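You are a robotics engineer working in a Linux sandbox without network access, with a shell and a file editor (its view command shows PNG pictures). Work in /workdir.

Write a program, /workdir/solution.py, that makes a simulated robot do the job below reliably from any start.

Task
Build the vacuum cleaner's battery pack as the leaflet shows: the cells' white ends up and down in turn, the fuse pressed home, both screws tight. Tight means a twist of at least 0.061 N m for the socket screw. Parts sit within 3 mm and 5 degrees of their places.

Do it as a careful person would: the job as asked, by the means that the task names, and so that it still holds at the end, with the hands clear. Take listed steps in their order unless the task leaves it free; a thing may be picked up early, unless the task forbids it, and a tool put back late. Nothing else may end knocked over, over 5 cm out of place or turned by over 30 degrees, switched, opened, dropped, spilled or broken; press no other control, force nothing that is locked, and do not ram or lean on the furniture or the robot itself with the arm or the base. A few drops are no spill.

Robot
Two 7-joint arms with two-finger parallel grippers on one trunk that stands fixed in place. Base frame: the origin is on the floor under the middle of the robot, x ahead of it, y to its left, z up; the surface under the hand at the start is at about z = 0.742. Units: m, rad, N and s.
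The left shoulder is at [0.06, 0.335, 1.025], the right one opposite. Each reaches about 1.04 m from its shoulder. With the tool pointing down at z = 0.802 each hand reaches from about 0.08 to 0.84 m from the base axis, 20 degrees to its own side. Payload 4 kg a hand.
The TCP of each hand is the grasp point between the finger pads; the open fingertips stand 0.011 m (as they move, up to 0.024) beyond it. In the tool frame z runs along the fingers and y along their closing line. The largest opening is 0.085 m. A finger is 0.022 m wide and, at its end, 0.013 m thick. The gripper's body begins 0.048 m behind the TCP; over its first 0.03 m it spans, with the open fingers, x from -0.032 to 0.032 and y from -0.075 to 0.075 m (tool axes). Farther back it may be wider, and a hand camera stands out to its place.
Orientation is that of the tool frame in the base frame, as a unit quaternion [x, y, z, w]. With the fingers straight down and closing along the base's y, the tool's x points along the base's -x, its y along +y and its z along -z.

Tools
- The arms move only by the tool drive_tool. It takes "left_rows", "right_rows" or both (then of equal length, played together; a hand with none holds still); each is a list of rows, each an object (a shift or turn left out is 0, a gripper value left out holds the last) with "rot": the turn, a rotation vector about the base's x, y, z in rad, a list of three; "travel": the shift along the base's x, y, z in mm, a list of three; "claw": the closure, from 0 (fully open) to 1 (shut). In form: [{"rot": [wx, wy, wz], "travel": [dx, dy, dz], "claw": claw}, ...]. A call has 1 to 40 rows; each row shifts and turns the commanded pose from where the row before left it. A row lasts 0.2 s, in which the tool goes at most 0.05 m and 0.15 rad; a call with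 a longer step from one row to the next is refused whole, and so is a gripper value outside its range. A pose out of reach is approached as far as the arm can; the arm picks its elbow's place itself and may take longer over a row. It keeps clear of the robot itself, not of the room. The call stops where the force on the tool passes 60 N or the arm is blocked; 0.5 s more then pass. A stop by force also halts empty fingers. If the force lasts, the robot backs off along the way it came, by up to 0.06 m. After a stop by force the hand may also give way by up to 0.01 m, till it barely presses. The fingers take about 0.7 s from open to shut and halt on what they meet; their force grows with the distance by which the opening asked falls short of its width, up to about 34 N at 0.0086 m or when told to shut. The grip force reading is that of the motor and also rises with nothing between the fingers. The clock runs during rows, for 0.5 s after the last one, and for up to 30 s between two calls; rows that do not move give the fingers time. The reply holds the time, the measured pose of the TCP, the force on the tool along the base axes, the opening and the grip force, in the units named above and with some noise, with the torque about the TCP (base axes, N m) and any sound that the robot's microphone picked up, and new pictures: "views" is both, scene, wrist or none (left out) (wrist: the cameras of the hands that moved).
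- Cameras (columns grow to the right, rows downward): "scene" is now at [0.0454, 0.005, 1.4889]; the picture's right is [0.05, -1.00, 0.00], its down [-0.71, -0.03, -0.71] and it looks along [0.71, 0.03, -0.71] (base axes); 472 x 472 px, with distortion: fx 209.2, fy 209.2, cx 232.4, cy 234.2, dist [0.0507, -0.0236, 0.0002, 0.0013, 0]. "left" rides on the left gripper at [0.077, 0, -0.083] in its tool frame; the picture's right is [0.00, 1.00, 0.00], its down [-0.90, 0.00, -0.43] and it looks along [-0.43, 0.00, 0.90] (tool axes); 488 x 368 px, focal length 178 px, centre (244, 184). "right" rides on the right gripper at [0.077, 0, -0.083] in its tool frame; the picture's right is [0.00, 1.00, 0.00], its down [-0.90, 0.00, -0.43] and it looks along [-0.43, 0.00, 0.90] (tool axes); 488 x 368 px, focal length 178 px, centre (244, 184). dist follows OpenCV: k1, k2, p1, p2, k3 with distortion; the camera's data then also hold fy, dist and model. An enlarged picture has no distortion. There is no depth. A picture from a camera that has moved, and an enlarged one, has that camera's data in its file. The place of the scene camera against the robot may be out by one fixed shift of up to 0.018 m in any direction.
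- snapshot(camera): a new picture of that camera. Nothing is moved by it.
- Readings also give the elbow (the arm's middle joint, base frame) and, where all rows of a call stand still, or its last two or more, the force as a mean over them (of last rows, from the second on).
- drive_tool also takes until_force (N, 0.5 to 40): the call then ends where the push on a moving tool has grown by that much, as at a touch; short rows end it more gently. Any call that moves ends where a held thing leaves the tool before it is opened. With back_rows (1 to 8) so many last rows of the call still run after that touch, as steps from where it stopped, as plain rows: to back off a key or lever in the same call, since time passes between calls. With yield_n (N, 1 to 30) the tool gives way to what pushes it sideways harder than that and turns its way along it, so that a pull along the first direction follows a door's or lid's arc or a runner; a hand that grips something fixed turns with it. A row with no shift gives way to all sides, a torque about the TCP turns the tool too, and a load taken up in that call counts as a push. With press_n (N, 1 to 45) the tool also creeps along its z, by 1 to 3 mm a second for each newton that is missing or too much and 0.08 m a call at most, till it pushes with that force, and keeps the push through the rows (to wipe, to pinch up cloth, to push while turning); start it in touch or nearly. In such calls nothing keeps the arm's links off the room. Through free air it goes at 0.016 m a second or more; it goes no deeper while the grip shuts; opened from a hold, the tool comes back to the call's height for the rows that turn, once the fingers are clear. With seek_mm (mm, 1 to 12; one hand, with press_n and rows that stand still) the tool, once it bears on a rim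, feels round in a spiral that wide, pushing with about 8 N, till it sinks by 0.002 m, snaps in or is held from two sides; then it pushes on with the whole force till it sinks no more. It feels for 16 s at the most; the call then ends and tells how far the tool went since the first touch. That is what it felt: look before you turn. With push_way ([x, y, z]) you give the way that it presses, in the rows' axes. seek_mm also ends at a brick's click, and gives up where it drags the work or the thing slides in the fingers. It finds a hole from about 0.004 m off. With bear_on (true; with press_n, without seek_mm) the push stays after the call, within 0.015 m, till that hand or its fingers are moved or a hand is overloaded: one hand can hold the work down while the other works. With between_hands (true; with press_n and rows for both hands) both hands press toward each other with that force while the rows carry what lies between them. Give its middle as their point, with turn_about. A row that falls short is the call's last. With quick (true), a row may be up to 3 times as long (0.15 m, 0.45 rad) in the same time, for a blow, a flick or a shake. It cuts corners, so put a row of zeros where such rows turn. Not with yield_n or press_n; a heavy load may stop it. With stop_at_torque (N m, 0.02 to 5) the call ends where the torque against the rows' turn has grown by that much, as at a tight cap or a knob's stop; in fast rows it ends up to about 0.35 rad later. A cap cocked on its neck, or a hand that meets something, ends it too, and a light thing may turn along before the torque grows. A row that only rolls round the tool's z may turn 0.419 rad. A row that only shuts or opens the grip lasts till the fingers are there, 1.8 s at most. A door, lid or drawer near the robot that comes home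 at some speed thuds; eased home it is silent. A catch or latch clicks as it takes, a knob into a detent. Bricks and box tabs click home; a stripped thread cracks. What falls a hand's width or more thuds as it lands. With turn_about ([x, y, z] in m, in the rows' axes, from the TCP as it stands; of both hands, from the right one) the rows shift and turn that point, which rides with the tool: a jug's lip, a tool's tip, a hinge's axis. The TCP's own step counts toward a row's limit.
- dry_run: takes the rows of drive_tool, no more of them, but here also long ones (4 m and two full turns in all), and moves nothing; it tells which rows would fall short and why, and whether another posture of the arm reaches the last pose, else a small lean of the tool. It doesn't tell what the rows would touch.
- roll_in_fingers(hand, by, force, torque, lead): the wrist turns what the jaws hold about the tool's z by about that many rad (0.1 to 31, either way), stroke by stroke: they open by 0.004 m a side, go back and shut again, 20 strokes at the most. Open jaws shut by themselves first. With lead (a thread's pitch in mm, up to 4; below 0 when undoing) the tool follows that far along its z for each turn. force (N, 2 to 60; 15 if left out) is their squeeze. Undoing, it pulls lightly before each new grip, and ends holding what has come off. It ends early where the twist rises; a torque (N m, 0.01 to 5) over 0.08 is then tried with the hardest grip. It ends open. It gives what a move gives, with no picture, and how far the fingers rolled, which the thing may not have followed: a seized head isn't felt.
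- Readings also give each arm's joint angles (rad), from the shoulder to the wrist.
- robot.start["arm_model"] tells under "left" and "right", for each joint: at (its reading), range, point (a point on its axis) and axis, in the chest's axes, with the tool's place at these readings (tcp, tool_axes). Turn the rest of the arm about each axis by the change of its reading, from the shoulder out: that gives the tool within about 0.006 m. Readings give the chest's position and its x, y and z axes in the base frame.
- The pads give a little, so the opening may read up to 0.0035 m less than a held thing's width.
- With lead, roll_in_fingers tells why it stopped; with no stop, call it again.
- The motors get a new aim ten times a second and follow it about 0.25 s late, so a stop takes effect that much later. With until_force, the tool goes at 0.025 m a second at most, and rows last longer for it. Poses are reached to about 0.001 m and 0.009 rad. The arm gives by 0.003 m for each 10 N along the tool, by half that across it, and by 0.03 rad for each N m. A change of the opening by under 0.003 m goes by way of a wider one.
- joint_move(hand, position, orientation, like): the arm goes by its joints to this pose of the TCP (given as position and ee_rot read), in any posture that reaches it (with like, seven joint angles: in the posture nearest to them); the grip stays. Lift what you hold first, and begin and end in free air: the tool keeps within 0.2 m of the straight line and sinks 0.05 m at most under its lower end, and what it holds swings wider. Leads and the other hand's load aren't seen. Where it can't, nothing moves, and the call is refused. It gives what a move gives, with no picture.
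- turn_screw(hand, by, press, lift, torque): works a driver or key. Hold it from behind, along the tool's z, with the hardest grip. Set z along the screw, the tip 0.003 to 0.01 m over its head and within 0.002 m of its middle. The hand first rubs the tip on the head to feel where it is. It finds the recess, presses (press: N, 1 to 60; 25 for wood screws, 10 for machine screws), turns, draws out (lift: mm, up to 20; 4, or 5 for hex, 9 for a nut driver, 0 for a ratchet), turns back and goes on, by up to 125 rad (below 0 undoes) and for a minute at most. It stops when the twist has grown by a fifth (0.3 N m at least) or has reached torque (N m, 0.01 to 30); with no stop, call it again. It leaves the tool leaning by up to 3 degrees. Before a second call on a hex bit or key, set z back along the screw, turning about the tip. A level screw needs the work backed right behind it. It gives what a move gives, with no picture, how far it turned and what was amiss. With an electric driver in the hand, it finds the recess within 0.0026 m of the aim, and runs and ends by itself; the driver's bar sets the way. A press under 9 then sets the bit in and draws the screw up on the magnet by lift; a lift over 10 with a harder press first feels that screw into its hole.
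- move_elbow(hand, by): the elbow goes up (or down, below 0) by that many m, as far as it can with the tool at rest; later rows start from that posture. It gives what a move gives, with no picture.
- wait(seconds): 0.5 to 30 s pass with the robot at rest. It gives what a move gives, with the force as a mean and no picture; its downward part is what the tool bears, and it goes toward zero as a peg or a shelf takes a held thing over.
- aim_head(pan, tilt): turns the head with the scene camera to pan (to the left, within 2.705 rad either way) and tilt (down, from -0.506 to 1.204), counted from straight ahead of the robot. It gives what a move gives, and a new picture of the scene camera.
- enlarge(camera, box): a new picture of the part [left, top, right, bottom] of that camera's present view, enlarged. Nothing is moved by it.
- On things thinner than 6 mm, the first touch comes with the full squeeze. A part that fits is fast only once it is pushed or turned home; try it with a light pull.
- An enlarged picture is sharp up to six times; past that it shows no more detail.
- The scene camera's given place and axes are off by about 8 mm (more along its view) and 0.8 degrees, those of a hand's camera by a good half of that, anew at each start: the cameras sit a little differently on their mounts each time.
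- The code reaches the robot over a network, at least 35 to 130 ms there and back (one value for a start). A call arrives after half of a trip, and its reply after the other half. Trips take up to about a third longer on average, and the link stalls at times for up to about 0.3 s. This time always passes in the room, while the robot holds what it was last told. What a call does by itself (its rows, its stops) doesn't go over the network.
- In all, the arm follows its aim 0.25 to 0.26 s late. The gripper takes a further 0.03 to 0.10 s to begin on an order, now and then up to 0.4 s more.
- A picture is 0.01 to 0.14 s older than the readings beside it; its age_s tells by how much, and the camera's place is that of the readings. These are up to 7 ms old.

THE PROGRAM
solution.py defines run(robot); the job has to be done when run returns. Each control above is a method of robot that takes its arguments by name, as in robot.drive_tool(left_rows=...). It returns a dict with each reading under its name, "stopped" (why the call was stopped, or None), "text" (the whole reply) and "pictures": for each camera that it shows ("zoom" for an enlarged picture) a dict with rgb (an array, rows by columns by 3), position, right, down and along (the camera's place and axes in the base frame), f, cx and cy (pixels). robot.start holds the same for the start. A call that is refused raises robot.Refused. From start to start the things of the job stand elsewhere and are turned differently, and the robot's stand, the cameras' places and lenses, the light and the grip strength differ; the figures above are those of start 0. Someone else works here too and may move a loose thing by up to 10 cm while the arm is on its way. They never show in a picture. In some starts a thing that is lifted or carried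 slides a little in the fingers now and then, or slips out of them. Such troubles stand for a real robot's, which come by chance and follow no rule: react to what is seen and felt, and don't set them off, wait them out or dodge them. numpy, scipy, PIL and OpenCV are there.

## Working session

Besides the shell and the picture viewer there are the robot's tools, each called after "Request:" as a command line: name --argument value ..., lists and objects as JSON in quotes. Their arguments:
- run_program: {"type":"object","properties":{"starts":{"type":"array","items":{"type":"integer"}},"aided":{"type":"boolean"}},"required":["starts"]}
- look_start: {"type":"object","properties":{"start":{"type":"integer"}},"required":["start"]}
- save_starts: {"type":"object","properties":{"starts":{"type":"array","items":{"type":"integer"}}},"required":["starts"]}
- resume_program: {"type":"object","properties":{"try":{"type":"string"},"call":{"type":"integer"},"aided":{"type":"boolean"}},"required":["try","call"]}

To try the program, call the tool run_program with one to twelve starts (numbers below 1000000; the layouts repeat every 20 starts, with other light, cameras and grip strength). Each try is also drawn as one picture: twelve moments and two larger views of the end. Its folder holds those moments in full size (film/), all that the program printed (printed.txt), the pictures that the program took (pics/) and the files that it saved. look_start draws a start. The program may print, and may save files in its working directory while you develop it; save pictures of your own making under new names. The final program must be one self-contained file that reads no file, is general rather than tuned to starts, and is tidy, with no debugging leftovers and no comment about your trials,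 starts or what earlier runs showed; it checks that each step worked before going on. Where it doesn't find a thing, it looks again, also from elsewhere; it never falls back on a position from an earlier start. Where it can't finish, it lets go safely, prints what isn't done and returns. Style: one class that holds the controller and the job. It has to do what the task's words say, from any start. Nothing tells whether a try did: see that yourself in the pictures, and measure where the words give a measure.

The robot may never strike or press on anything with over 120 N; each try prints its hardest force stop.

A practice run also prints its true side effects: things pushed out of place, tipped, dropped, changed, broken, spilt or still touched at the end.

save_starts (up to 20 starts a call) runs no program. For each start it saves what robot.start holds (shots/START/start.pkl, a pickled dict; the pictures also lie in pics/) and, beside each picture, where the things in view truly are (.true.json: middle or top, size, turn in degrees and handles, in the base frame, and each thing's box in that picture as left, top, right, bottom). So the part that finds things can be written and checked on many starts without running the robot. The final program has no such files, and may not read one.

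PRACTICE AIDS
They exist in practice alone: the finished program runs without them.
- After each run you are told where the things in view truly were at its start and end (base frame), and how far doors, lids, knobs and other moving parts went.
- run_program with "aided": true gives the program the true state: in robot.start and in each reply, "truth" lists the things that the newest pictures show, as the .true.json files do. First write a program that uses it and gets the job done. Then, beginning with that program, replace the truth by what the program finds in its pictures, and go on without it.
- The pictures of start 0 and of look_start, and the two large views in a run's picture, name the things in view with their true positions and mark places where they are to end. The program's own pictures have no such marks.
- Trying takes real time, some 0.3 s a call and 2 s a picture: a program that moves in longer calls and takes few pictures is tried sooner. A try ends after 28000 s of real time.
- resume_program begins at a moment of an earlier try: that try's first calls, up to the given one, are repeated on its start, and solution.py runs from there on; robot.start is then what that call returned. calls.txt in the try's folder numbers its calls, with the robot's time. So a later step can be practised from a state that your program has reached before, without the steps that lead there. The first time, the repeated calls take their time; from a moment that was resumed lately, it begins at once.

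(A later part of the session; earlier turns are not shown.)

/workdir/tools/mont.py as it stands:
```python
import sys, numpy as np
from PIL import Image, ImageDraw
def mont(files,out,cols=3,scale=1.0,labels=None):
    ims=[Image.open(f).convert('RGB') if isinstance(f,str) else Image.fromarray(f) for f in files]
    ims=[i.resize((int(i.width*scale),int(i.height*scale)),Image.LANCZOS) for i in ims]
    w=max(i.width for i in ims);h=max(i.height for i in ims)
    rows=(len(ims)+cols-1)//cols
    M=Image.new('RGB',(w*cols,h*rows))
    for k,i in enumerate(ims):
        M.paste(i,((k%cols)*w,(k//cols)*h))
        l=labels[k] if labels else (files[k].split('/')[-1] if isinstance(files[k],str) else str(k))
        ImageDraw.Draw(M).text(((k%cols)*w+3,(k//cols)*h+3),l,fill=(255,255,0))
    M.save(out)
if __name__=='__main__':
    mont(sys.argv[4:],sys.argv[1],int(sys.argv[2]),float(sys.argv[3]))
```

```bash
cd /workdir; cat src/e_plan* src/f_handle*
```

```text
    # ---- planning ----

    def chart_clutter(self, views):
        """Maps the fixtures on the mat as low things, and all that stands behind the mat as a steep slope."""
        mat = np.max([self.from_above(view, cv2.blur(view.paints['mat'], (3, 3)), self.area, 4) for view in views], axis=0)
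        mat = cv2.morphologyEx(np.uint8(mat > 0.5), cv2.MORPH_OPEN, np.ones((3, 3)))
        loose = [body for name in self.loose() for body in placed(SHAPES[kind(name)], self.places[name])]
        mat |= cv2.dilate(np.uint8(self.heights(loose) > 0), np.ones((9, 9)))
        behind = np.maximum.accumulate(cv2.morphologyEx(mat, cv2.MORPH_OPEN, np.ones((11, 11)))[::-1])[::-1] == 0
        behind[:len(behind) * 3 // 5] = False
        self.clutter = np.maximum(9.0 * (mat == 0), np.minimum(behind.cumsum(0) * MAP_PITCH * 2.5, 270))

    def loose(self):
        return [name for name in self.places if kind(name) in GRASPS and ('install', name) not in self.done]

    def cells_of_map(self, points):
        cells = np.rint((points[:, :2] - self.area[0]) / MAP_PITCH).astype(np.int32)
        return cells.clip(0, np.rint((self.area[1] - self.area[0]) / MAP_PITCH).astype(np.int32) - 1)

    def heights(self, solids):
        heights = np.zeros(np.rint((self.area[1] - self.area[0]) / MAP_PITCH).astype(int), np.float32)
        for body in sorted(solids, key=lambda body: body.corners[:, 2].max()):
            cv2.fillConvexPoly(heights, cv2.convexHull(self.cells_of_map(body.corners)[:, ::-1].copy()), body.corners[:, 2].max())
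        return heights

    def relief(self, *but):
        """Maps of the heights of everything but these things, each with a wider margin than the last."""
        heights = np.maximum(self.clutter, self.heights(self.surroundings(*but)))
        return np.array([cv2.dilate(heights, cv2.getStructuringElement(cv2.MORPH_ELLIPSE, (size, size))) for size in (1, 3, 5, 11)])

    def crowding(self, relief, points):
        """A cost for points that are inside of something or close to it."""
        rows, columns = self.cells_of_map(points).T
        return (relief[:, rows, columns] - points[:, 2]).max(1).clip(0, 5) @ [30, 5, 1.2, 0.3]

    def options(self, name, poses, rise, relief, picking=False):
        """For each hand and grasp that can hold a part at one of the poses, the cheapest of these."""
        best = {}
        for pose, (index, grasp) in itertools.product(poses, enumerate(GRASPS[kind(name)])):
            tool = pose @ (grasp.entry if picking else grasp.pose)
            turning_a_screw = name == 'driver' and pose[2, 3] > 100
            strains = {hand: max(self.strain(hand, tool), self.strain(hand, shift(z=rise) @ tool)) for hand in HANDS}
            if tool[2, 2] > (-0.99 if turning_a_screw else -0.3) or min(strains.values()) == math.inf:
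                continue
            shared = grasp.cost + 5 * (1 + tool[2, 2]) + self.crowding(relief, carry(tool, grasp.points))
            for hand, strain in strains.items():
                crossing = max(0, SIDE[hand] * (self.places['base'][1, 3] - tool[1, 3])) / 40
                cost = shared + strain + crossing - SIDE[hand] * tool[1, 0] / 2 + 4 * self.failures[name, hand, index]
                if cost < getattr(best.get((hand, index)), 'cost', math.inf):
                    best[hand, index] = SimpleNamespace(cost=cost, hand=hand, index=index, grasp=grasp, pose=pose,
                                                        twist=self.wrist_angles(hand, tool)[1])
        return list(best.values())

    def meeting(self, pick, put):
        """Where a part is passed from hand to hand, with the hands leaning alike to both sides, and the cost of that."""
        left, right = (option.grasp for option in sorted((pick, put), key=lambda option: option.hand))
        across = unit(right.pose[:3, 2] - left.pose[:3, 2])
        ahead = unit(np.cross(across, 0.01 * left.pose[:3, 0] - left.pose[:3, 2] - right.pose[:3, 2]))
        pose = shift()
        pose[:3, :3] = ahead, across, np.cross(ahead, across)
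        middle = carry(pose, (left.pose[:3, 3] + right.pose[:3, 3]) / 2)
        lowest = min(carry(pose @ grasp.pose, grasp.points)[:, 2].min() for grasp in (left, right))
        pose = shift(*self.places['base'][:2, 3] + [75, 0] - middle[:2], 178 - lowest) @ pose
        cost = penalty(gap(left.solids, carry(inv(left.pose) @ right.pose, right.points)).min(), 8, 0.5)
        for option in (pick, put):
            tool = pose @ option.grasp.pose
            cost += self.strain(option.hand, tool) + abs(self.wrist_angles(option.hand, tool)[1] - option.twist) / 2
        return pose, cost

    def plan(self, name, goals, rise, without=None):
        """The cheapest way to bring a part to one of the goals, with one hand or from one hand to the other."""
        relief = self.relief(name, without, *[other for other in self.loose() if kind(other) == kind(name) == 'cell'])
        if self.load:
            picks, covered = [self.load.option], -self.load.option.cost
        else:
            picks = self.options(name, [self.places[name]], 30, relief, picking=True)
            body = carry(self.places[name], cloud(SHAPES[kind(name)]))
            body[:, 2] = max(body[:, 2].max(), 9)
            covered = self.crowding(relief, body)
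        best = SimpleNamespace(cost=math.inf)
        pairs = [(covered + pick.cost + put.cost + 25 * (pick.hand != put.hand), pick, put)
                 for pick, put in itertools.product(picks, self.options(name, goals, rise, relief))
                 if pick.hand != put.hand or pick.index == put.index]
        for cost, pick, put in sorted(pairs, key=lambda pair: pair[0])[:400]:
            if cost < best.cost:
                meeting, extra = self.meeting(pick, put) if pick.hand != put.hand else (None, abs(pick.twist - put.twist) / 2)
                if cost + extra < best.cost:
                    best = SimpleNamespace(cost=cost + extra, pick=pick, put=put, meeting=meeting)
        return best

    def free_places(self, name):
        """Poses on the mat at which a part would be out of the way."""
        shape = kind(name)
        taken = np.uint8(self.clutter > 0) | cv2.dilate(np.uint8(self.heights(self.surroundings(name)) > 0), np.ones((31, 31)))
        room = cv2.distanceTransform(np.pad(1 - taken, 1), cv2.DIST_L2, 5)[1:-1, 1:-1]
        spots = np.mgrid[-80:231:15, -200:381:15].reshape(2, -1).T + self.places['base'][:2, 3]
        upright = (self.load.option.pose if self.load else self.places[name])[2, :3]
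        rest = max(ANY_WAY[shape], key=lambda pose: pose[2, :3] @ upright)
        found = []
        for way in ways(8):
            body = carry(way @ rest, cloud(SHAPES[shape]))[::7, :2]
            rooms = np.array([room[tuple(self.cells_of_map(body + spot).T)].min() for spot in spots])
            for _ in range(3):
                found.append((rooms.max(), shift(*spots[rooms.argmax()]) @ way @ rest))
                rooms[norm(spots - spots[rooms.argmax()], axis=1) < 70] = 0
        return [pose for _, pose in sorted(found, key=lambda entry: -entry[0])[:12]]

    # ---- handling parts ----

    def grip(self, name, option):
        """Closes a hand on a part, which becomes the load."""
        hand, grasp = option.hand, option.grasp
        self.set_opening(hand, 0)
        if abs(self.opening(hand) - grasp.width) > 3.5:
            raise Setback(f'the {hand} hand closed on {self.opening(hand):.0f} mm, which is not the {name}')
        self.load = SimpleNamespace(name=name, hand=hand, grasp=grasp, option=option, pose=inv(grasp.pose))

    def carried(self):
        """The pose of the load."""
        return self.pose(self.load.hand) @ self.load.pose

    def let_go(self, hand, opening):
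        """Opens a hand and draws it back from what it held."""
        self.set_opening(hand, opening)
        self.move(hand, self.within_reach(hand, self.pose(hand) @ shift(z=-50)), step=20)

    def hover_distance(self, name, grasp):
        """How far a hand has to draw back from a grasp for its fingertips to be clear of the part."""
        return 38 - carry(inv(grasp.pose), corners(SHAPES[kind(name)]))[:, 2].min()

    def pick(self, name, option):
        """Checks from close by that a part is where it is expected, and takes it."""
        hand, grasp = option.hand, option.grasp
        self.stand_by(OTHER[hand], self.places[name][:2, 3])
        hover = self.within_reach(hand, self.places[name] @ grasp.entry @ shift(z=-self.hover_distance(name, grasp)))
        self.travel(hand, self.within_reach(hand, shift(z=max(0, 115 - hover[2, 3])) @ hover), opening=grasp.opening)
        if hover[2, 3] < 115 and self.feel(hand, hover, force=12):
            raise Setback(f'something is in the way to the {name}')
        shape, expected = kind(name), self.places[name]
        views = self.look([hand], carry(expected, corners(SHAPES[shape])))
        starts = [expected @ turn(z=yaw) for yaw in ((0, 0.26, -0.26) if name == 'driver' else (0,))]
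        pose, quality = self.best_fit(shape, starts, views, self.surroundings(name), LEVEL)
        if quality < (FAIR_FIT + 0.05 if shape in ('cell', 'driver') else GOOD_FIT):
            raise Setback(f'the {name} is not where it was')
        self.places[name] = pose
        self.first_places.setdefault(name, pose)
        hover = pose @ grasp.entry @ shift(z=12 - self.hover_distance(name, grasp))
        self.move(hand, hover, step=15)
        self.settle(hand, hover)
        self.feel(hand, pose @ grasp.entry)
        if norm(step_between(self.pose(hand), pose @ grasp.entry)[0]) > 4:
            raise Setback(f'the fingers do not get around the {name}')
        self.settle(hand, pose @ grasp.entry, 0.6)
        self.grip(name, option)
        del self.places[name]
        self.move(hand, self.within_reach(hand, shift(z=45) @ self.pose(hand)), step=12)

    def measure_hold(self, least=FAIR_FIT):
        """Sees with both cameras how the part lies in the fingers, and gives these views."""
        load, shape = self.load, kind(self.load.name)
        body = carry(self.carried(), corners(SHAPES[shape]))
        views = self.look(HANDS, np.vstack([body, body - [0, 0, 12]]))
        tool = views[HANDS.index(load.hand)].tool
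        pivot = tool @ shift(z=tip_length(load.grasp.width) - 5)
        starts = [tool @ shift(x, 0, z) @ load.pose for x, z in SLIDES]
        slack = [3, 0.3, 6, 0.02, 0.03 if shape == 'screw' else 0.1, 0.2 if shape == 'driver' else 0.02]
        pose, quality = self.best_fit(shape, starts, views, self.surroundings(), slack, pivot, 6)
        if quality < least:
            raise Setback(f'the {load.name} does not lie in the fingers as it should')
        load.pose = inv(tool) @ pose
        return views

    def hand_over(self, meeting, option):
        """Passes the part to the other hand, which takes it with another grasp."""
        load, taker, grasp = self.load, option.hand, option.grasp
        self.stand_by(taker)
        self.travel(load.hand, meeting @ load.grasp.pose)
        self.travel(taker, self.within_reach(taker, meeting @ grasp.pose @ shift(z=-120)), opening=grasp.opening)
        hover = shift(z=-self.hover_distance(load.name, grasp) - 25)
        self.move(taker, meeting @ grasp.pose @ hover, step=25)
        self.measure_hold()
        goal = self.carried() @ grasp.pose
        self.move(taker, goal @ hover @ shift(z=33), step=15)
        self.settle(taker, goal @ hover @ shift(z=33), 0.7)
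        if self.feel(taker, goal):
            raise Setback(f'the {taker} hand does not get around the {load.name}')
        self.settle(taker, goal, 0.6)
        self.grip(load.name, option)
        self.let_go(load.hand, load.grasp.opening + 10)

    def fetch(self, name, goals, rise=30, tidy=2):
        """Gets a part into a hand that can take it to one of the goals, and gives that goal."""
        plan = self.plan(name, goals, rise)
        if tidy and not self.load and plan.cost > 50:
            costs = {other: self.plan(name, goals, rise, other).cost + 25 for other in BULKY if other in self.loose() and other != name}
            if name != 'driver':
                costs[name] = self.plan(name, self.free_places(name), 30).cost + 62
            if costs and min(costs.values()) < plan.cost:
                self.set_aside(min(costs, key=costs.get))
                return self.fetch(name, goals, rise, tidy - 1)
        if plan.cost > 200:
            raise Setback(f'there is no way to handle the {name}')
        self.tried = name, plan.pick.hand, plan.pick.index
        if not self.load:
            self.pick(name, plan.pick)
        if plan.meeting is not None:
            self.hand_over(plan.meeting, plan.put)
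        return plan.put.pose

    def bring_over(self, goal, height):
        """Measures the hold beside the goal, and brings the part over the goal with its lowest point at a height."""
        load = self.load
        at_pack = abs(goal[1, 3] - self.places['base'][1, 3]) < 100
        self.stand_by(OTHER[load.hand], None if at_pack else goal[:2, 3])
        over = shift(z=height - carry(goal, corners(SHAPES[kind(load.name)]))[:, 2].min()) @ goal
        self.travel(load.hand, self.within_reach(load.hand, shift(STAGE) @ over @ inv(load.pose)))
        self.measure_hold(GOOD_FIT if load.name in ('upper carrier', 'board') else FAIR_FIT)
        self.move(load.hand, self.within_reach(load.hand, over @ inv(load.pose)), step=30)

    def height_over(self, goal):
        """How far the part in the hand is above a goal."""
        return self.carried()[2, 3] - goal[2, 3]

    def insert(self, goal):
        """Lowers the part into its seat and lets go of it there. Where it catches, it is tried a little to the side."""
        load = self.load
        entry, force, seek = FITTING[kind(load.name)][:3]
        for nudge in NUDGES:
            if not any(nudge):
                self.bring_over(goal, 120)
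            tool = goal @ shift(*nudge) @ inv(load.pose)
            if not self.feel(load.hand, shift(z=entry + 3) @ tool):
                self.settle(load.hand, shift(z=entry + 3) @ tool)
                if entry < 20 or not self.feel(load.hand, shift(z=6) @ tool, force):
                    self.feel(load.hand, shift(z=-3) @ tool, force, step=2)
                self.bear(load.hand, force)
                if seek and entry - 4 < self.height_over(goal) < entry + 3:
                    self.bear(load.hand, force + 1, seek_mm=seek)
                    self.bear(load.hand, force)
            if self.height_over(goal) < 2.5:
                self.release(goal)
                return
            self.move(load.hand, shift(z=max(3, entry + 3 - self.height_over(goal))) @ self.pose(load.hand), step=10)
        raise Setback(f'the {load.name} does not go into its place')

    def release(self, pose):
        load, self.load = self.load, None
        self.places[load.name] = pose
        self.let_go(load.hand, load.grasp.opening)

    def set_aside(self, name):
        """Lays a part down on a free spot of the mat."""
        goal = self.fetch(name, self.free_places(name), tidy=0)
        hand = self.load.hand
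        self.stand_by(OTHER[hand], goal[:2, 3])
        self.travel(hand, self.within_reach(hand, shift(z=35) @ goal @ inv(self.load.pose)))
        self.feel(hand, shift(z=-12) @ goal @ inv(self.load.pose), force=5, step=3)
        self.release(goal)

    def press(self, hand, point, force):
        """Presses on a point with shut fingers; gives how far above it they were held up."""
        pose = self.pose(hand)
        spot = self.within_reach(hand, self.upright(pose, point + [0, 0, tip_length(0)]))
        self.move(hand, shift(*spot[:3, 3] - pose[:3, 3] + [0, 0, 22]) @ pose, shift(z=22) @ spot, step=20)
        self.set_opening(hand, 0)
        self.feel(hand, shift(z=-6 - force / 3) @ spot, force, step=3)
        self.bear(hand, force)
        height = self.pose(hand)[2, 3] - spot[2, 3]
        self.move(hand, shift(z=25) @ spot, step=20)
        return height
```

```bash
cd /workdir; cat src/g_job*; cat tools/z_dev.py; cat tools/dev.py; cat tmp/brief.py; cat tmp/u2.py
```

```text
    # ---- the job ----

    def seat(self, name):
        """The pose that a part has in the finished pack."""
        shape = kind(name)
        if shape == 'cell':
            number = int(name[-1])
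            upright = shift(z=2) if number % 2 else shift(z=67) @ turn(x=PI)
            return self.places['lower carrier'] @ shift(POCKETS[number - 1]) @ upright
        if shape == 'upper carrier':
            strays = [carry(self.places[cell], [0, 0, 32.5]) - carry(self.seat(cell), [0, 0, 32.5]) for cell in CELLS]
            return shift(*np.mean(strays, axis=0)[:2]) @ self.places['lower carrier'] @ shift(z=60.4)
        if shape == 'screw':
            return self.places['hood'] @ shift(POSTS[SCREWS.index(name)], 0, 81)
        below, place = {'lower carrier': ('base', shift(z=4)), 'board': ('upper carrier', shift(z=10.3)),
                        'fuse': ('board', shift(FUSE_SLOT, 0, 2)), 'hood': ('base', shift(z=10))}[shape]
        return self.places[below] @ place

    def install(self, name):
        """Puts a part into the pack and checks by touch or by sight that it sits there."""
        shape, seat = kind(name), self.seat(name)
        entry, _, _, point, force = FITTING[shape]
        goal = self.fetch(name, [seat @ way for way in ways(PLACINGS.get(shape, 1))], max(entry + 5, 30))
        hand = self.load.hand
        self.insert(goal)
        self.places[name] = shift(z=-3 * (shape == 'screw')) @ seat
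        if point and all(abs(self.press(hand, carry(seat, point), share * force)) > 2 for share in (1, 1.5)):
            raise Setback(f'the {name} does not sit at its height')
        self.done.add(('install', name))
        missing = self.check_pack(hand)
        if missing and not point:
            self.done -= {('install', part) for part in missing}
            raise Setback(f'the {missing[0]} is not to be seen in its place')

    def check_pack(self, hand):
        """Looks at the newest kind of parts in the pack and notes their exact places; gives those that are missing."""
        names = [name for name in PARTS if ('install', name) in self.done]
        names = [name for name in names if kind(name) == kind(names[-1])]
        body = np.vstack([carry(self.places[name], corners(SHAPES[kind(name)])) for name in names])
        pose = self.pose(hand)
        spot = self.upright(pose, [body[:, 0].mean() - STAGE, body[:, 1].mean(), max(body[:, 2].max(), 70) + 85])
        self.move(hand, self.within_reach(hand, shift(z=max(0, spot[2, 3] - pose[2, 3])) @ pose),
                  self.within_reach(hand, spot), opening=60)
        views, missing = self.look(HANDS, body), []
        for name in names:
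            pose, quality = self.fit(kind(name), self.places[name], views, self.surroundings(name), IN_PACK, span=3)
            if quality > FAIR_FIT:
                self.places[name] = pose
            else:
                missing.append(name)
        return missing

    def spin(self, angle, **options):
        """Turns the screwdriver anticlockwise about its shaft; tells whether it was stopped on the way."""
        tool, axis = self.pose(self.load.hand), shift(*self.carried()[:2, 3])
        steps = np.linspace(0, angle, 2 + int(abs(angle) / 0.44))[1:]
        return bool(self.move(self.load.hand, *[axis @ turn(z=step) @ inv(axis) @ tool for step in steps], **options))

    def stroke(self, angle):
        """Bears on the screw and turns it clockwise; tells whether the twist has risen."""
        return self.spin(-angle, press_n=SCREW_PRESS, push_way=[0, 0, -1], stop_at_torque=TWIST)

    def aim(self, name, nudge, height):
        """Looks at the bit and a screw, and holds the screwdriver upright at a height over the middle of its head."""
        views = self.measure_hold()
        driver = self.carried()
        others = self.surroundings(name) + placed(SHAPES['driver'], driver)
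        screw, quality = self.fit('screw', self.places[name], views, others, IN_HOLE, span=2)
        if quality > FAIR_FIT:
            self.places[name] = screw
        goal = shift(*self.places[name][:2, 3] + nudge, height) @ heading(driver)
        self.settle(self.load.hand, goal @ inv(self.load.pose), 0.3)

    def draw_out(self, height):
        """Takes the strain off the bit, so that it does not bind in the recess, and lifts it to a height."""
        hand = self.load.hand
        self.feel(hand, shift(z=-3) @ self.pose(hand), force=2)
        self.spin(0.05)
        self.settle(hand, shift(z=height - self.carried()[2, 3]) @ self.pose(hand))

    def tighten(self, name):
        """Turns a screw in, stroke by stroke, till its head is down, the twist rises twice and the bit has come free."""
        height = HOOD_TOP + 14
        over_head = shift(*self.places[name][:2, 3], height)
        self.bring_over(self.fetch('driver', [over_head @ way for way in ways(8)], 3), height + 12)
        hand = self.load.hand
        for nudge in [(0, 0)] * 8 + NUDGES:
            self.spin(2.9 - self.roll(hand), quick=True)
            self.aim(name, nudge, height)
            self.bear(hand, SCREW_PRESS)
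            if self.carried()[2, 3] < HOOD_TOP + 0.7:
                raise Setback(f'the bit does not meet the {name}')
            tight = self.stroke(5 * PI / 3) and self.roll(hand) > -1.9 and self.stroke(0.55)
            height = self.carried()[2, 3] + 4.5
            self.draw_out(height)
            if tight and height < HOOD_TOP + 9 and not self.spin(-0.5, stop_at_torque=TWIST):
                self.move(hand, shift(z=20) @ self.pose(hand), step=10)
                return
        raise Setback(f'the {name} does not get tight')

    def stow(self, name):
        """Puts the screwdriver back into its stand, turned as it was."""
        if self.load or norm(step_between(self.places[name], self.places['stand'])[0]) > 15:
            self.locate('stand')
            home = shift(*self.places['stand'][:2, 3]) @ heading(self.first_places[name]) @ RESTING[name][0]
            self.insert(self.fetch(name, [home], 45))

    def free_hands(self):
        """Draws the hands back from where they are, and puts down what they hold."""
        load = self.load
        for hand in HANDS:
            if not load or load.hand != hand:
                self.let_go(hand, min(FULL_OPENING, self.opening(hand) + 8 * (self.readings[hand + '_finger_force'] > 8)))
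        if load:
            self.move(load.hand, self.within_reach(load.hand, self.raised(load.hand, self.pose(load.hand))), step=20)
            (self.stow if load.name == 'driver' else self.set_aside)(load.name)

    def recover(self):
        """After a setback: frees the hands, looks at the pack, and finds the part again that was being handled."""
        self.free_hands()
        if self.tried:
            self.failures[self.tried] += 1
            if ('install', PARTS[0]) in self.done:
                self.stand_by('left')
                self.travel('right', self.within_reach('right', self.hand_at('right', self.places['base'][:3, 3] + [0, 0, 220])))
                self.check_pack('right')
            if self.tried[0] in self.loose():
                self.locate(self.tried[0])

    def withdraw(self):
        """Takes both hands clear of the work. A load that could not be put down properly is lowered till it rests."""
        if self.load:
            hand = self.load.hand
            self.feel(hand, shift(z=-self.pose(hand)[2, 3]) @ self.pose(hand), force=5)
            self.release(self.carried())
        for hand in HANDS:
            self.stand_by(hand)

    @staticmethod
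    def attempt(action, *arguments):
        """Tells whether an action went through, and prints the trouble where it did not."""
        try:
            action(*arguments)
        except Exception as trouble:
            print(f'Setback in {" ".join([action.__name__, *arguments])}: {trouble}')
            return False
        return True

    def run(self):
        """Takes the steps in their order. A step that fails is begun anew, a few times over."""
        setbacks, going_well = Counter(), True
        while (to_do := [step for step in STEPS if step not in self.done]) and setbacks[to_do[0]] < TRIES:
            action, name = step = to_do[0]
            going_well = (going_well or self.attempt(self.recover)) and self.attempt(getattr(self, action), name)
            if going_well:
                self.done.add(step)
            else:
                setbacks[step] += 1
        self.attempt(self.free_hands)
        self.attempt(self.withdraw)
        print('Not done: ' + ', '.join(map(' '.join, to_do)) if to_do else 'The battery pack is built.')


def run(robot):
    BatteryPackJob(robot).run()


# ======== development only ========
import pickle, time, sys, traceback
np.set_printoptions(precision=1, suppress=True, linewidth=200)
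TRUE_NAMES={'lower carrier':'lower cell carrier','upper carrier':'upper cell carrier','board':'protection board','hood':'pack hood','base':'pack base','fuse':'pack fuse','screw':'socket screw','driver':'hex screwdriver','cell':'pack cell'}
class Done(BaseException): pass
class Dev(BatteryPackJob):
    def __init__(s, robot):
        super().__init__(robot); s.n=0; s.f=open('log.txt','w'); s.pics=[]; s.fits=[]; s.truth=[]; s.t0=time.time(); s.opts={}; exec(OPTS,s.opts)
        if 'variants' in s.opts:
            import os
            for i in range(99):
                try: os.close(os.open(f'/workdir/tmp/lock{i}',os.O_CREAT|os.O_EXCL)); break
                except FileExistsError: pass
            s.opts.update(s.opts['variants'][i%len(s.opts['variants'])]); s.note('VARIANT',i)
        globals()['TRIES']=s.opts.get('tries',3); s.to_drop=list(s.opts.get('drop',[]))
    def note(s,*a):
        print(f'[{s.n} t={s.readings["time_s"]:.0f} r={time.time()-s.t0:.0f}]',*[round(float(x),2) if isinstance(x,float) else x for x in a],file=s.f,flush=True)
    def send(s,control,**kw):
        s.n+=1
        try: r=super().send(control,**kw)
        except Exception as e: s.note('  EXC',control,sys._getframe(1).f_code.co_name,e); raise
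        if 'truth' in r and control=='enlarge':
            t=r['truth']; s.truth+=t['things'] if isinstance(t,dict) else t
        if control=='wait': s.truth=[]
        if control=='turn_screw': s.note('  TURN',r.get('turned'),r['stopped'],r[kw['hand']+'_torque'],r[kw['hand']+'_contact_force'],r[kw['hand']+'_joint angles'][6])
        lines=[l for l in r['text'].split('\n') if not any(l.startswith(k+':') for k in s.readings) and l.strip() and not l.startswith(('chest','head','truth','left_','right_'))]
        if control!='enlarge' and (lines or r['stopped']) and 'as was asked' not in (r['stopped'] or '') and 'amount asked' not in (r['stopped'] or '') or 'heard' in r['text'] or 'sound' in r['text']: s.note('  TEXT',control,r['stopped'],' | '.join(lines)[:400])
        return r
    def develop(s,hand,picture):
        v=super().develop(hand,picture); v.id=len(s.pics)
        s.pics.append(dict(hand=hand,picture=dict(picture,rgb=cv2.imencode('.png',picture['rgb'])[1]),readings={k:x for k,x in s.readings.items() if k not in('pictures','text','truth','arm_model')},errors={h:list(e) for h,e in s.reading_errors.items()}))
        return v
    def versus(s,shape,pose):
        c=carry(pose,corners(SHAPES[shape])); m=(c.min(0)+c.max(0))/2
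        T=[x for x in s.truth if x['name']==TRUE_NAMES.get(shape)]
        if not T: return ''
        x=min(T,key=lambda x:norm(np.array(x['centre'])*1000-s.origin-m)); l=corners(SHAPES[shape]); m=carry(pose,(l.min(0)+l.max(0))/2)
        return f"err {m-(np.array(x['centre'])*1000-s.origin)} foot {c[:,2].min()-x['foot_top_z'][0]*1000+742:.1f} tilt {np.degrees(np.arccos(min(1,abs(pose[2,2])))):.1f}/{x['tilt']}"
    def fit(s,shape,pose,views,others,slack,pivot=None,span=8.0):
        P,q=super().fit(shape,pose,views,others,slack,pivot,span); who=sys._getframe(1).f_code.co_name
        if who=='best_fit': who=sys._getframe(2).f_code.co_name
        if who!='find':
            ref=pivot if pivot is not None else shift(*carry(pose,SHAPES[shape][0].corners.mean(0))); D=inv(ref)@P@inv(pose)@ref
            s.note('  fit',len(s.fits),who,shape,f'q={q:.2f}','d',D[:3,3],np.degrees(Rotation.from_matrix(D[:3,:3]).as_rotvec()),s.versus(shape,P))
            s.fits.append(dict(who=who,shape=shape,pose=pose,views=[v.id for v in views],places=dict(s.places),slack=slack,pivot=pivot,span=span,result=P,q=q,truth=list(s.truth),mounts=dict(s.mounts)))
        return P,q
    def find(s,name,views,area,*a):
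        r=super().find(name,views,area,*a); s.note('  find',name,[round(float(q),2) for _,q in r[:4]],r[0][0][:3,3],s.versus(kind(name),r[0][0]) if len(views)==2 else ''); return r
    def plan(s,name,*a,**k):
        p=super().plan(name,*a,**k)
        s.note('  plan',name,p.cost,*([p.pick.hand,p.pick.index,p.put.hand,p.put.index] if p.cost<1e9 else []),a[2:]); return p
    def feel(s,hand,goal,force=8,step=5):
        r=super().feel(hand,goal,force,step); d=step_between(goal,s.pose(hand))[0]
        if r or step<4: s.note('  feel',sys._getframe(1).f_code.co_name,r,d,s.readings[hand+'_contact_force'])
        return r
    def grip(s,name,option):
        try: super().grip(name,option)
        finally: s.note('  grip',name,option.hand,s.opening(option.hand),s.readings[option.hand+'_contact_force'])
    def height_over(s,goal):
        h=super().height_over(goal)
        if h!=getattr(s,'lasth',0): s.note('  over',h,s.readings[s.load.hand+'_contact_force'])
        s.lasth=h; return h
    def set_aside(s,name): s.note('ASIDE',name); return super().set_aside(name)
    def recover(s):
        s.note('RECOVER',s.tried)
        try: return super().recover()
        except Exception as e:
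            s.note('SETBACK(recover)',e)
            if not isinstance(e,Setback): traceback.print_exc(file=s.f)
            raise
    def step(s,action,name):
        if name in s.opts.get('skip',[]) or action in s.opts.get('skip',[]): return
        s.note('STEP',action,name)
        try:
            if action=='install' and name in s.opts.get('dry',[]):
                seat=s.places['base']@shift(z=64); s.bring_over(s.fetch(name,[seat@w for w in ways(PLACINGS.get(kind(name),1))]),120); s.set_aside(name)
            else: getattr(BatteryPackJob,action)(s,name)
        except Exception as e:
            s.note('SETBACK',e)
            if not isinstance(e,Setback): traceback.print_exc(file=s.f)
            raise
        finally: s.save()
        if (action,name)==s.opts.get('last'): raise Done
    def survey(s,name): s.step('survey',name)
    def install(s,name): s.step('install',name)
    def tighten(s,name): s.step('tighten',name)
    def stow(s,name): s.step('stow',name)
    def press(s,hand,point,force):
        h=super().press(hand,point,force); s.note('  press',h); return h
    def pick(s,name,option):
        super().pick(name,option)
        if name in s.to_drop:
            s.to_drop.remove(name); h=option.hand; p=s.pose(h); way=s.places['base'][:2,3]+[STAGE,0]-p[:2,3]
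            s.move(h,s.within_reach(h,s.raised(h,p))); s.move(h,s.within_reach(h,shift(*way*s.opts.get('share',.3))@s.pose(h)))
            s.note('DROP',name,s.carried()[:3,3])
            try: s.set_opening(h,option.grasp.width+6)
            finally: s.send('wait',seconds=2)
    def state(s,tag):
        h=s.load.hand; s.note('  S',tag,'tip',s.carried()[:3,3]-np.r_[s.head,0],f'roll {s.roll(h):.2f}',s.readings[h+'_contact_force'],s.readings[h+'_torque'][2])
    def aim(s,name,nudge,height):
        super().aim(name,nudge,height); s.head=s.places[name][:2,3]; x=''
        for e in s.truth:
            c=np.array(e['centre'])*1000-s.origin
            if e['name']=='socket screw' and norm(c[:2]-s.head)<20: x=f" screw {c[:2]-s.head} top {e['foot_top_z'][1]*1000-742:.0f} est {s.places[name][2,3]+21:.1f}"+x
            if e['name']=='pack hood': x+=f" hood {e['foot_top_z'][1]*1000-742:.0f}/{e['tilt']}"
        s.state('aim'+x)
    def stroke(s,angle):
        if angle>1: s.state('down')
        r=super().stroke(angle); s.state(f'stroke {r}'); return r
    def draw_out(s,height): super().draw_out(height); s.state('out')
    def save(s): pickle.dump(dict(pics=s.pics,fits=s.fits,hues=s.hues,places=s.places,clutter=getattr(s,'clutter',None)),open('log.pkl','wb'))
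def run(robot):
    j=Dev(robot)
    try:
        j.run()
        while j.opts.get('persist') and (left:=[x for x in STEPS if x not in j.done]): j.note('GIVEN UP',left[0]); j.done.add(left[0]); j.tried=None; j.run()
        if 'after' in j.opts: exec(open(j.opts['after']).read(),globals(),dict(j=j))
    except Done: pass
    except Exception: traceback.print_exc(); traceback.print_exc(file=j.f)
    j.note('END'); j.save(); print('calls',j.n,'pictures',len(j.pics),'sim',j.readings['time_s'],'real',round(time.time()-j.t0))
"""Offline harness: the job's vision on logged pictures."""
import os; os.environ["OMP_NUM_THREADS"]=os.environ["OPENBLAS_NUM_THREADS"]="1"
import pickle,sys,glob,time,numpy as np,cv2
sys.path.insert(0,'/workdir/tools')
from mont import mont
np.set_printoptions(precision=2,suppress=True,linewidth=200)
src=''.join(open(f).read() for f in sorted(glob.glob('/workdir/src/*.py')))
open('/workdir/tmp/built.py','w').write(src)
exec(compile(src,'/workdir/tmp/built.py','exec'))
TRUTH=pickle.load(open('/workdir/tmp/truth.pkl','rb'))
NAMES={'lower carrier':'lower cell carrier','upper carrier':'upper cell carrier','board':'protection board','hood':'pack hood','base':'pack base','fuse':'pack fuse','screw':'socket screw','driver':'hex screwdriver','cell':'pack cell'}
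def load(n,upto=None,tags=None):
    L=pickle.load(open(f'/workdir/data/{n}.pkl','rb'))
    j=BatteryPackJob(SimpleNamespace(start=L[0][2])); V={}
    V['start']=[j.develop(h,L[0][2]['pictures'][h]) for h in HANDS]
    for v,h in zip(V['start'],HANDS): v.rgb=L[0][2]['pictures'][h]['rgb']
    for t,h,r in L[1:upto]:
        if tags and t not in tags: continue
        j.readings=r; v=j.develop(h,r['pictures']['zoom']); v.rgb=r['pictures']['zoom']['rgb']; V.setdefault(t,[]).append(v)
    return j,V,L
def true(n,name,k=0):
    t=TRUTH[n]['things'][NAMES[name]][k]; c=np.array(t['centre'])*1000-[0,0,742]; return c,np.radians(t['yaw']),t
def true_base(n):
    c=true(n,'base')[0]; return shift(c[0],c[1]-7,0)@turn(z=-PI/2)
PCOL=dict(mat=(90,120,160),dark=(0,0,0),light=(255,255,255),green=(0,170,0),blue=(0,0,255),tan=(200,150,100),yellow=(255,255,0),red=(255,0,0),orange=(255,128,0))
def painted(v):
    o=sum(v.paints[p][...,None]*np.array(c,np.float32) for p,c in PCOL.items())+(1-sum(v.paints[p] for p in PCOL))[...,None]*np.array([255,0,255])
    return o.clip(0,255).astype(np.uint8)
def mounted(n,upto=None,tags=None):
    j,V,L=load(n,upto,tags); j.mounts=dict(pickle.load(open('/workdir/tmp/mounts.pkl','rb'))[n]); j.places['base']=true_base(n); j.map_corner=true_base(n)[:2,3]+[-150,-470]; return j,V,L
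def overlay(j,v,shape,pose,others=[],scale=2,crop=False,img=None):
    im=cv2.resize(v.rgb if img is None else img,None,fx=scale,fy=scale,interpolation=cv2.INTER_CUBIC)
    p,o,a,b=j.outline(v,placed(SHAPES[shape],pose),others+v.hands)
    if len(p):
        off,cl,_,px=j.edges(v,p,o,a,b,.8); uv=(j.project(v,p)+.5)*scale-.5
        for q,f,c,x in zip(uv,off,cl,px): cv2.circle(im,tuple(np.round(q*16).astype(int)),14,(0,255,0) if c>.5 and abs(f)<.4+.8*x else (255,0,255),-1,cv2.LINE_AA,4)
        if crop:
            c=(uv.min(0)+uv.max(0))/2; r=max(np.ptp(uv,axis=0)/[1.33,1])*.6+10; im=cv2.warpAffine(im,np.array([[184/r,0,244-c[0]*184/r],[0,184/r,184-c[1]*184/r]]),(488,368),flags=cv2.INTER_AREA)
    return im
def wire(j,v,solids,scale=1):
    im=cv2.resize(v.rgb,None,fx=scale,fy=scale)
    for b in solids:
        for q in (j.project(v,b.points)+.5)*scale-.5:
            if abs(q).max()<3000: cv2.circle(im,tuple(np.round(q*16).astype(int)),10,(0,255,0),-1,cv2.LINE_AA,4)
    return im
FLAT=[10,10,.05,.001,.001,.3]
def true_pose(n,name,k=0):
    c,yaw,t=true(n,name,k)
    if name=='base': return true_base(n)
    if name=='fuse': return shift(c[0],c[1],2.5)@turn(z=yaw)@turn(x=PI/2)@shift(z=-9)
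    if name=='cell': return shift(*c)@turn(z=yaw+PI/2)@turn(y=PI/2)@shift(z=-32.5)
    return shift(c[0],c[1],8 if name=='driver' else 0)@turn(z=yaw)
def world(n,tags=['survey']):
    j,V,L=mounted(n,tags=tags); j.places['jig']=j.places['base']; j.area=WORK_AREA+j.places['base'][:2,3]
    for sh in ['hood','board','upper carrier','lower carrier','fuse','driver']: j.places[sh]=true_pose(n,sh)
    j.places['stand']=shift(z=-8)@j.places['driver']; j.places['driver']=j.places['driver']@turn(z=PI/8)
    for k in range(6): j.places[f'cell {k+1}']=true_pose(n,'cell',k)
    for k in range(2): j.places[f'screw {k+1}']=true_pose(n,'screw',k)
    return j,V,L
class Log:
    """A run's log.pkl: views and fits, offline."""
    def __init__(s,run):
        s.dir=glob.glob(f'/workdir/runs/{run}*')[0] if not os.path.isdir(f'/workdir/runs/{run}') else f'/workdir/runs/{run}'
        s.L=pickle.load(open(s.dir+'/log.pkl','rb')); s.fits=s.L['fits']; s.pics=s.L['pics']
        s.j=j=BatteryPackJob(SimpleNamespace(start=s.pics[0]['readings'])); j.hues={h:x.copy() for h,x in s.L['hues'].items()}
        j.places=dict(s.L['places']); j.clutter=s.L['clutter']; j.mounts=dict(s.fits[-1]['mounts']); j.area=WORK_AREA+j.places['base'][:2,3]
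    def rgb(s,i): return cv2.imdecode(s.pics[i]['picture']['rgb'],1)
    def view(s,i):
        p=s.pics[i]; s.j.readings=p['readings']; s.j.reading_errors=p['errors']; rgb=s.rgb(i)
        v=s.j.develop(p['hand'],dict(p['picture'],rgb=rgb)); v.rgb=rgb; v.id=i; return v
    def setup(s,k):
        f=s.fits[k]; s.j.places=dict(f['places']); s.j.mounts=dict(f['mounts']); V=[s.view(i) for i in f['views']]
        me=[n for n,p in f['places'].items() if kind(n)==f['shape'] and np.allclose(p,f['pose'])]
        return f,V,s.j.surroundings(*me)
    def show(s,k,crop=False,pose=None):
        f,V,O=s.setup(k); return [overlay(s.j,v,f['shape'],f['result'] if pose is None else pose,O,scale=2 if crop else 1,crop=crop) for v in V]
import sys,re
last=None; out=[]
for l in open(f'/workdir/runs/{sys.argv[1]}/log.txt'):
    l=l.rstrip(); m=re.search(r'^\[(\d+) .*fit \d+ (\w+) ([a-z ]+) q=(\S+)',l)
    if m and m[2] in('measure_hold','pick','find_base'):
        key=(m[1],m[2],m[3])
        if last and last[0]==key:
            if float(m[4])>last[1]: out[-1]=l; last=(key,float(m[4]))
            continue
        last=(key,float(m[4]))
    else: last=None
    out.append(l)
for l in out:
    if not re.search(sys.argv[2] if len(sys.argv)>2 else 'XXX',l): print(re.sub(r' +',' ',re.sub(r' t=\d+ r=\d+','',l))[:150])
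import sys; sys.path.insert(0,'/workdir/tools')
from dev import *
ims=[];lab=[]
for a in sys.argv[1:]:
    run,ks=a.split(':'); g=Log(run)
    for k in map(int,ks.split(',')):
        o=g.show(k,crop=True); ims+=o; lab+=[f'{run} {k} q={g.fits[k]["q"]:.2f}']*len(o)
mont(ims,"/workdir/tmp/a.png",int(os.environ.get("C",4)),float(os.environ.get("S",.8)),lab)
```

```bash
cd /workdir; ls runs/023_start36; cat runs/023_start36/printed.txt | head -60; python tmp/brief.py 023_start36 'check_pack' | head -150
```

```text
calls.txt
film.png
log.pkl
log.txt
printed.txt
solution.py
Setback in install lower carrier: the lower carrier has slipped out of the left hand
Setback in install lower carrier: the lower carrier is not where it was
Setback in install lower carrier: the lower carrier is not where it was
Not done: install lower carrier, install cell 1, install cell 3, install cell 5, install cell 2, install cell 4, install cell 6, install upper carrier, install board, install fuse, install hood, install screw 1, install screw 2, tighten screw 1, tighten screw 2, stow driver
Setback in install cell 1: the cell 1 has slipped out of the right hand
Setback in install cell 1: the cell 1 does not go into its place
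Setback in recover: there is no way to handle the cell 1
Setback in free_hands: there is no way to handle the cell 1
Not done: install cell 1, install cell 3, install cell 5, install cell 2, install cell 4, install cell 6, install upper carrier, install board, install fuse, install hood, install screw 1, install screw 2, tighten screw 1, tighten screw 2, stow driver
Setback in install upper carrier: the upper carrier is not where it was
Setback in install upper carrier: the upper carrier has slipped out of the left hand
Setback in install fuse: the fuse has slipped out of the right hand
Setback in install fuse: the fingers do not get around the fuse
Setback in install fuse: the fingers do not get around the fuse
Not done: install fuse, install hood, install screw 1, install screw 2, tighten screw 1, tighten screw 2, stow driver
Setback in install hood: the hood has slipped out of the left hand
Setback in install hood: the hood is not where it was
Setback in install hood: the hood does not lie in the fingers as it should
Not done: install hood, install screw 1, install screw 2, tighten screw 1, tighten screw 2, stow driver
Setback in install screw 1: the screw 1 has slipped out of the right hand
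Setback in install screw 1: the screw 1 is not where it was
Setback in install screw 1: the screw 1 is not where it was
Not done: install screw 1, install screw 2, tighten screw 1, tighten screw 2, stow driver
Setback in install screw 2: there is no way to handle the screw 2
Setback in install screw 2: there is no way to handle the screw 2
Setback in install screw 2: there is no way to handle the screw 2
Not done: install screw 2, tighten screw 1, tighten screw 2, stow driver
Setback in tighten screw 1: the driver has slipped out of the left hand
Setback in tighten screw 1: there is no way to handle the driver
Setback in tighten screw 1: the fingers do not get around the driver
Not done: tighten screw 1, tighten screw 2, stow driver
Setback in tighten screw 2: the fingers do not get around the driver
Setback in tighten screw 2: the right hand closed on 30 mm, which is not the driver
Setback in tighten screw 2: there is no way to handle the driver
Not done: tighten screw 2, stow driver
Setback in stow driver: there is no way to handle the driver
Setback in stow driver: there is no way to handle the driver
Setback in stow driver: there is no way to handle the driver
Not done: stow driver
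The battery pack is built.
calls 861 pictures 124 sim 1547.6 real 1756
[0] VARIANT 0
[0] STEP survey work area
[20] fit 0 find_base jig q=0.77 d [ 0.9 -1.7 0. ] [-0. 0. 3.]
[20] fit 2 find_base base q=0.71 d [0.6 0.3 0. ] [-0. -0. -0.1]
[20] find stand [0.9, 0.15, 0.14, 0.14] [580.1 -98.5 0. ]
[20] find hood [0.98, 0.98, 0.33, 0.28] [542.9 303.4 0. ]
[27] find hood [0.91, 0.91, 0.92, 0.92] [543.1 303.6 0. ] err [ 0.1 0.6 -0.5] foot -0.0 tilt 0.0/0
[27] find board [0.85, 0.43, 0.44, 0.34] [384.6 378.6 -0. ]
[33] find board [0.91, 0.91, 0.92, 0.92] [384.7 378.7 -0. ] err [ 0.7 0.7 -0.2] foot -0.1 tilt 0.0/0
[33] find upper carrier [0.84, 0.47, 0.36, 0.36] [364.3 178. -0. ]
[33] find lower carrier [0.75, 0.75, 0.54, 0.54] [413.8 485.6 -0.1]
[33] find cell 1 [0.85, 0.84, 0.79, 0.71] [416.5 -95.8 13. ]
[33] find cell 3 [0.84, 0.83, 0.79, 0.71] [ 418.7 -128.8 13. ]
[33] find cell 5 [0.83, 0.79, 0.71, 0.42] [414.4 -62.8 13. ]
[33] find cell 2 [0.85, 0.79, 0.71, 0.42] [412.2 -29.8 13. ]
[33] find cell 4 [0.79, 0.71, 0.46, 0.42] [ 420.9 -161.7 13. ]
[33] find cell 6 [0.71, 0.42] [ 423.1 -194.8 13. ]
[33] find fuse [0.89, 0.53, 0.54] [588.8 120.7 2.5]
[33] find screw 1 [0.77, 0.79] [619.7 65.5 -0. ]
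[33] find screw 2 [0.79] [510.4 74.5 -0. ]
[33] STEP install lower carrier
[33] plan lower carrier 2.27 left 0 left 0 ()
[37] fit 3 pick lower carrier q=0.82 d [-0.1 0.1 -0. ] [-0. -0. 0.1] err [ 0.8 -0.3 0.4] foot -0.2 tilt 0.1/0
[44] grip lower carrier left 24.9 [0.0, 0.4, 0.5]
[47] DROP lower carrier [444.5 386.7 176.9]
[48] EXC drive_tool set_opening the lower carrier has slipped out of the left hand
[49] SETBACK the lower carrier has slipped out of the left hand
[49] RECOVER ('lower carrier', 'left', 0)
[59] find lower carrier [0.66, 0.6, 0.44, 0.43] [439.4 391.8 -2. ] err [-0.1 1.5 -8.9] foot -17.4 tilt 20.6/2
[59] STEP install lower carrier
[59] plan lower carrier 34.28 left 87 left 87 ()
[63] fit 4 pick lower carrier q=0.50 d [-4.6 1.5 0. ] [ 0. 0. -2.6] err [-4.6 3. -8.9] foot -17.4 tilt 20.6/2
[63] SETBACK the lower carrier is not where it was
[63] RECOVER ('lower carrier', 'left', 87)
[73] find lower carrier [0.65, 0.58, 0.48, 0.47] [439.1 392. -2. ] err [-0.4 1.8 -8.9] foot -17.4 tilt 20.6/2
[73] STEP install lower carrier
[73] plan lower carrier 39.71 left 87 left 87 ()
[77] fit 5 pick lower carrier q=0.48 d [-3.9 1.3 0. ] [ 0. -0. -1.9] err [-4.2 3. -8.9] foot -17.4 tilt 20.6/2
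[77] SETBACK the lower carrier is not where it was
[83] GIVEN UP ('install', 'lower carrier')
[83] STEP install cell 1
[83] plan cell 1 28.94 right 7 left 13 ()
[87] fit 6 pick cell q=0.87 d [-0.1 0.3 -0. ] [ 0. -0. 0.1] err [ 0.6 0.6 -0. ] foot 0.1 tilt 90.0/90
[95] grip cell 1 right 17.7 [-0.5, 0.2, 0.4]
[98] DROP cell 1 [436.4 26.4 188.5]
[99] EXC drive_tool set_opening the cell 1 has slipped out of the right hand
[100] SETBACK the cell 1 has slipped out of the right hand
[100] RECOVER ('cell 1', 'right', 7)
[116] find cell 1 [0.87, 0.85, 0.43, 0.47] [435.8 25.8 13. ] err [0.2 0. 4. ] foot 4.1 tilt 90.0/90
[116] STEP install cell 1
[116] plan cell 1 212.58 right 6 left 13 ()
[116] plan cell 1 212.58 right 6 left 13 ('hood',)
[116] plan cell 1 212.58 right 6 left 13 ('board',)
[116] plan cell 1 212.58 right 6 left 13 ('upper carrier',)
[116] plan cell 1 11.5 left 5 left 5 ()
[116] ASIDE cell 1
[116] plan cell 1 11.5 left 5 left 5 ()
[121] fit 8 pick cell q=0.69 d [ 1.9 0.8 -0. ] [-0. 0. -0.3] err [2.2 0.8 4. ] foot 4.1 tilt 90.0/90
[132] grip cell 1 left 17.5 [-0.9, 0.9, 0.3]
[135] feel set_aside True [ 0.5 -1.2 11.2] [-0.6, -0.8, 1.0]
[137] plan cell 1 35.7 left 6 right 13 ()
[141] fit 9 pick cell q=0.64 d [ 5.4 -6. 0. ] [-0. -0. 0.] err [ 3.7 -2.8 4. ] foot 4.2 tilt 90.0/90
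[150] grip cell 1 left 16.9 [-0.2, -0.8, 0.6]
[158] fit 10 measure_hold cell q=0.91 d [-6. 0.3 5.5] [-0.9 0.2 -0.1] err [ 0.3 -1.5 0.7] foot 0.5 tilt 45.0/45
[166] grip cell 1 right 18.1 [-0.3, -0.3, 0.4]
[173] fit 11 measure_hold cell q=0.88 d [-0.4 0.2 1.3] [-0.7 0.1 0.3] err [ 0. 0.1 -0.3] foot 0.6 tilt 25.9/26
[180] feel insert True [ 0.7 0.5 13. ] [-0.4, 0.0, 1.0]
[181] over 9.94 [-0.4, -0.8, 3.8]
[182] TEXT drive_tool stopped in row 3 (right hand): it sank and bears again, or is held from two sides; the commanded pose is now the measured one
[183] over 3.07 [0.0, -0.7, 3.4]
[188] fit 12 measure_hold cell q=0.91 d [ 0.2 0. -0.6] [ 0.3 -0.3 0.2] err [0.3 0.3 0.2] foot 0.1 tilt 26.5/27
[195] feel insert True [0.1 0.5 6.4] [0.1, -0.6, 2.0]
[196] over 3.41 [-0.1, -1.0, 4.3]
[203] feel insert True [0.9 1. 6.6] [-0.9, -0.1, 1.2]
[204] over 3.26 [-0.5, 0.1, 4.1]
[210] feel insert True [-0. 0.8 6.2] [-1.1, -0.2, 1.0]
[211] over 3.15 [-0.6, -0.7, 3.5]
[215] feel insert True [0.4 0.5 6.2] [-0.5, -0.9, 1.0]
[216] over 3.61 [-0.2, -1.0, 4.7]
[223] feel insert True [-0.3 0.2 7. ] [-0.3, 0.6, 1.6]
[224] over 3.64 [-0.5, -0.7, 4.5]
[229] fit 13 measure_hold cell q=0.91 d [-0.2 0. 0.3] [-0.1 0.1 0.3] err [ 0. -0. -0.7] foot 0.2 tilt 26.1/27
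[236] feel insert True [-0.5 0.4 7.6] [-0.7, -0.3, -0.6]
[237] over 3.21 [-1.0, -0.6, 4.9]
[238] SETBACK the cell 1 does not go into its place
[238] RECOVER ('cell 1', 'left', 6)
[241] ASIDE cell 1
[241] plan cell 1 inf ()
[241] SETBACK(recover) there is no way to handle the cell 1
[244] ASIDE cell 1
[244] plan cell 1 inf ()
[245] feel withdraw True [ 0. 1.7 73.4] [-0.7, 0.0, -0.4]
[249] GIVEN UP ('install', 'cell 1')
[249] STEP install upper carrier
[249] plan upper carrier 3.32 right 11 right 11 ()
[254] fit 14 pick upper carrier q=0.11 d [2.9 3.7 0. ] [-0. -0. 1.2] err [ 4.2 -73.3 0.5] foot -0.1 tilt 0.0/0
[254] SETBACK the upper carrier is not where it was
[254] RECOVER ('upper carrier', 'right', 11)
[271] find upper carrier [0.94, 0.92, 0.31, 0.32] [363.7 254.6 0. ] err [ 0.7 -0.4 0.5] foot -0.0 tilt 0.0/0
[271] STEP install upper carrier
[271] plan upper carrier 1.0 left 0 left 0 ()
[275] fit 21 pick upper carrier q=0.80 d [ 0. 0.6 -0. ] [0. 0. 0.] err [0.7 0.2 0.5] foot -0.0 tilt 0.0/0
[283] grip upper carrier left 24.8 [0.4, -0.3, -0.1]
[286] DROP upper carrier [406. 225.2 177.4]
[287] EXC drive_tool set_opening the upper carrier has slipped out of the left hand
[288] SETBACK the upper carrier has slipped out of the left hand
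[288] RECOVER ('upper carrier', 'left', 0)
[305] find upper carrier [0.93, 0.93, 0.34, 0.36] [402.5 223.6 0. ] err [-0.5 0.6 -6.5] foot -0.0 tilt 0.0/10
[305] STEP install upper carrier
[305] plan upper carrier 24.28 left 66 left 66 ()
[309] fit 28 pick upper carrier q=0.64 d [ 2.1 -2.4 0. ] [ 0. -0. 1.8] err [ 1.7 -1.8 -6.5] foot -0.0 tilt 0.0/10
[318] grip upper carrier left 25.8 [-0.2, -0.7, 1.2]
[323] fit 31 measure_hold upper carrier q=0.92 d [ 1.8 -0.1 2.9] [-4.9 -4.5 0.8] err [ 0.5 -0.1 -0.2] foot 0.5 tilt 6.4/7
[324] ASIDE upper carrier
[324] plan upper carrier 7.79 left 66 left 66 ()
[326] feel set_aside True [-0.2 -0.5 14.5] [-1.2, 0.0, -0.2]
[328] STEP install fuse
[328] plan fuse 37.77 right 1 left 59 ()
[332] fit 32 pick fuse q=0.96 d [-0.2 0.1 0. ] [-0. -0. 0.2] err [-0.2 0.2 0.5] foot 0.1 tilt 90.0/90
[337] grip fuse right 19.1 [0.4, -0.6, -0.8]
[340] DROP fuse [564.2 132.9 181.1]
[341] EXC drive_tool set_opening the fuse has slipped out of the right hand
[342] SETBACK the fuse has slipped out of the right hand
[342] RECOVER ('fuse', 'right', 1)
[359] find fuse [0.98, 0.97, 0.49, 0.48] [565.5 163.4 2.5] err [-0.2 -0.4 0.5] foot 0.1 tilt 90.0/90
[359] STEP install fuse
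[359] plan fuse 124.06 right 40 right 40 ()
[359] plan fuse 124.06 right 40 right 40 ('hood',)
[359] plan fuse 120.35 left 40 left 40 ()
[364] fit 34 pick fuse q=0.95 d [-0.2 -0.1 0. ] [-0. 0. -0.2] err [-0.3 -0.5 0.5] foot 0.1 tilt 90.0/90
[370] SETBACK the fingers do not get around the fuse
[370] RECOVER ('fuse', 'right', 40)
[387] find fuse [0.98, 0.98, 0.98, 0.97] [565.7 163.7 2.5] err [ 0. -0.1 0.5] foot 0.1 tilt 90.0/90
[387] STEP install fuse
[387] plan fuse 128.41 right 41 right 41 ()
[387] plan fuse 128.41 right 41 right 41 ('hood',)
[387] plan fuse 120.23 left 40 left 40 ()
[392] fit 36 pick fuse q=0.97 d [ 0.3 -0.1 0. ] [ 0. 0. -0.3] err [ 0.3 -0.2 0.5] foot 0.1 tilt 90.0/90
[396] SETBACK the fingers do not get around the fuse
[402] GIVEN UP ('install', 'fuse')
[402] STEP install hood
[402] plan hood 0.75 left 1 left 1 ()
[405] fit 37 pick hood q=0.98 d [-0.3 0.1 0. ] [ 0. -0. 0.1] err [-0.1 0.8 -0.5] foot -0.0 tilt 0.0/0
[416] grip hood left 40.0 [-0.1, 0.9, -0.5]
[419] DROP hood [530.5 259.4 178.8]
[420] EXC drive_tool set_opening the hood has slipped out of the left hand
[421] SETBACK the hood has slipped out of the left hand
[421] RECOVER ('hood', 'left', 1)
[438] find hood [0.32, 0.28, 0.2, 0.2] [540.6 395.6 -17.2] err [ 8.7 14.5 -5.8] foot -20.7 tilt 3.7/90
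[438] find hood [0.59, 0.53, 0.29, 0.32] [535.9 401.6 67.8] err [ 4.9 13.4 -9.3] foot -28.3 tilt 7.8/90
```

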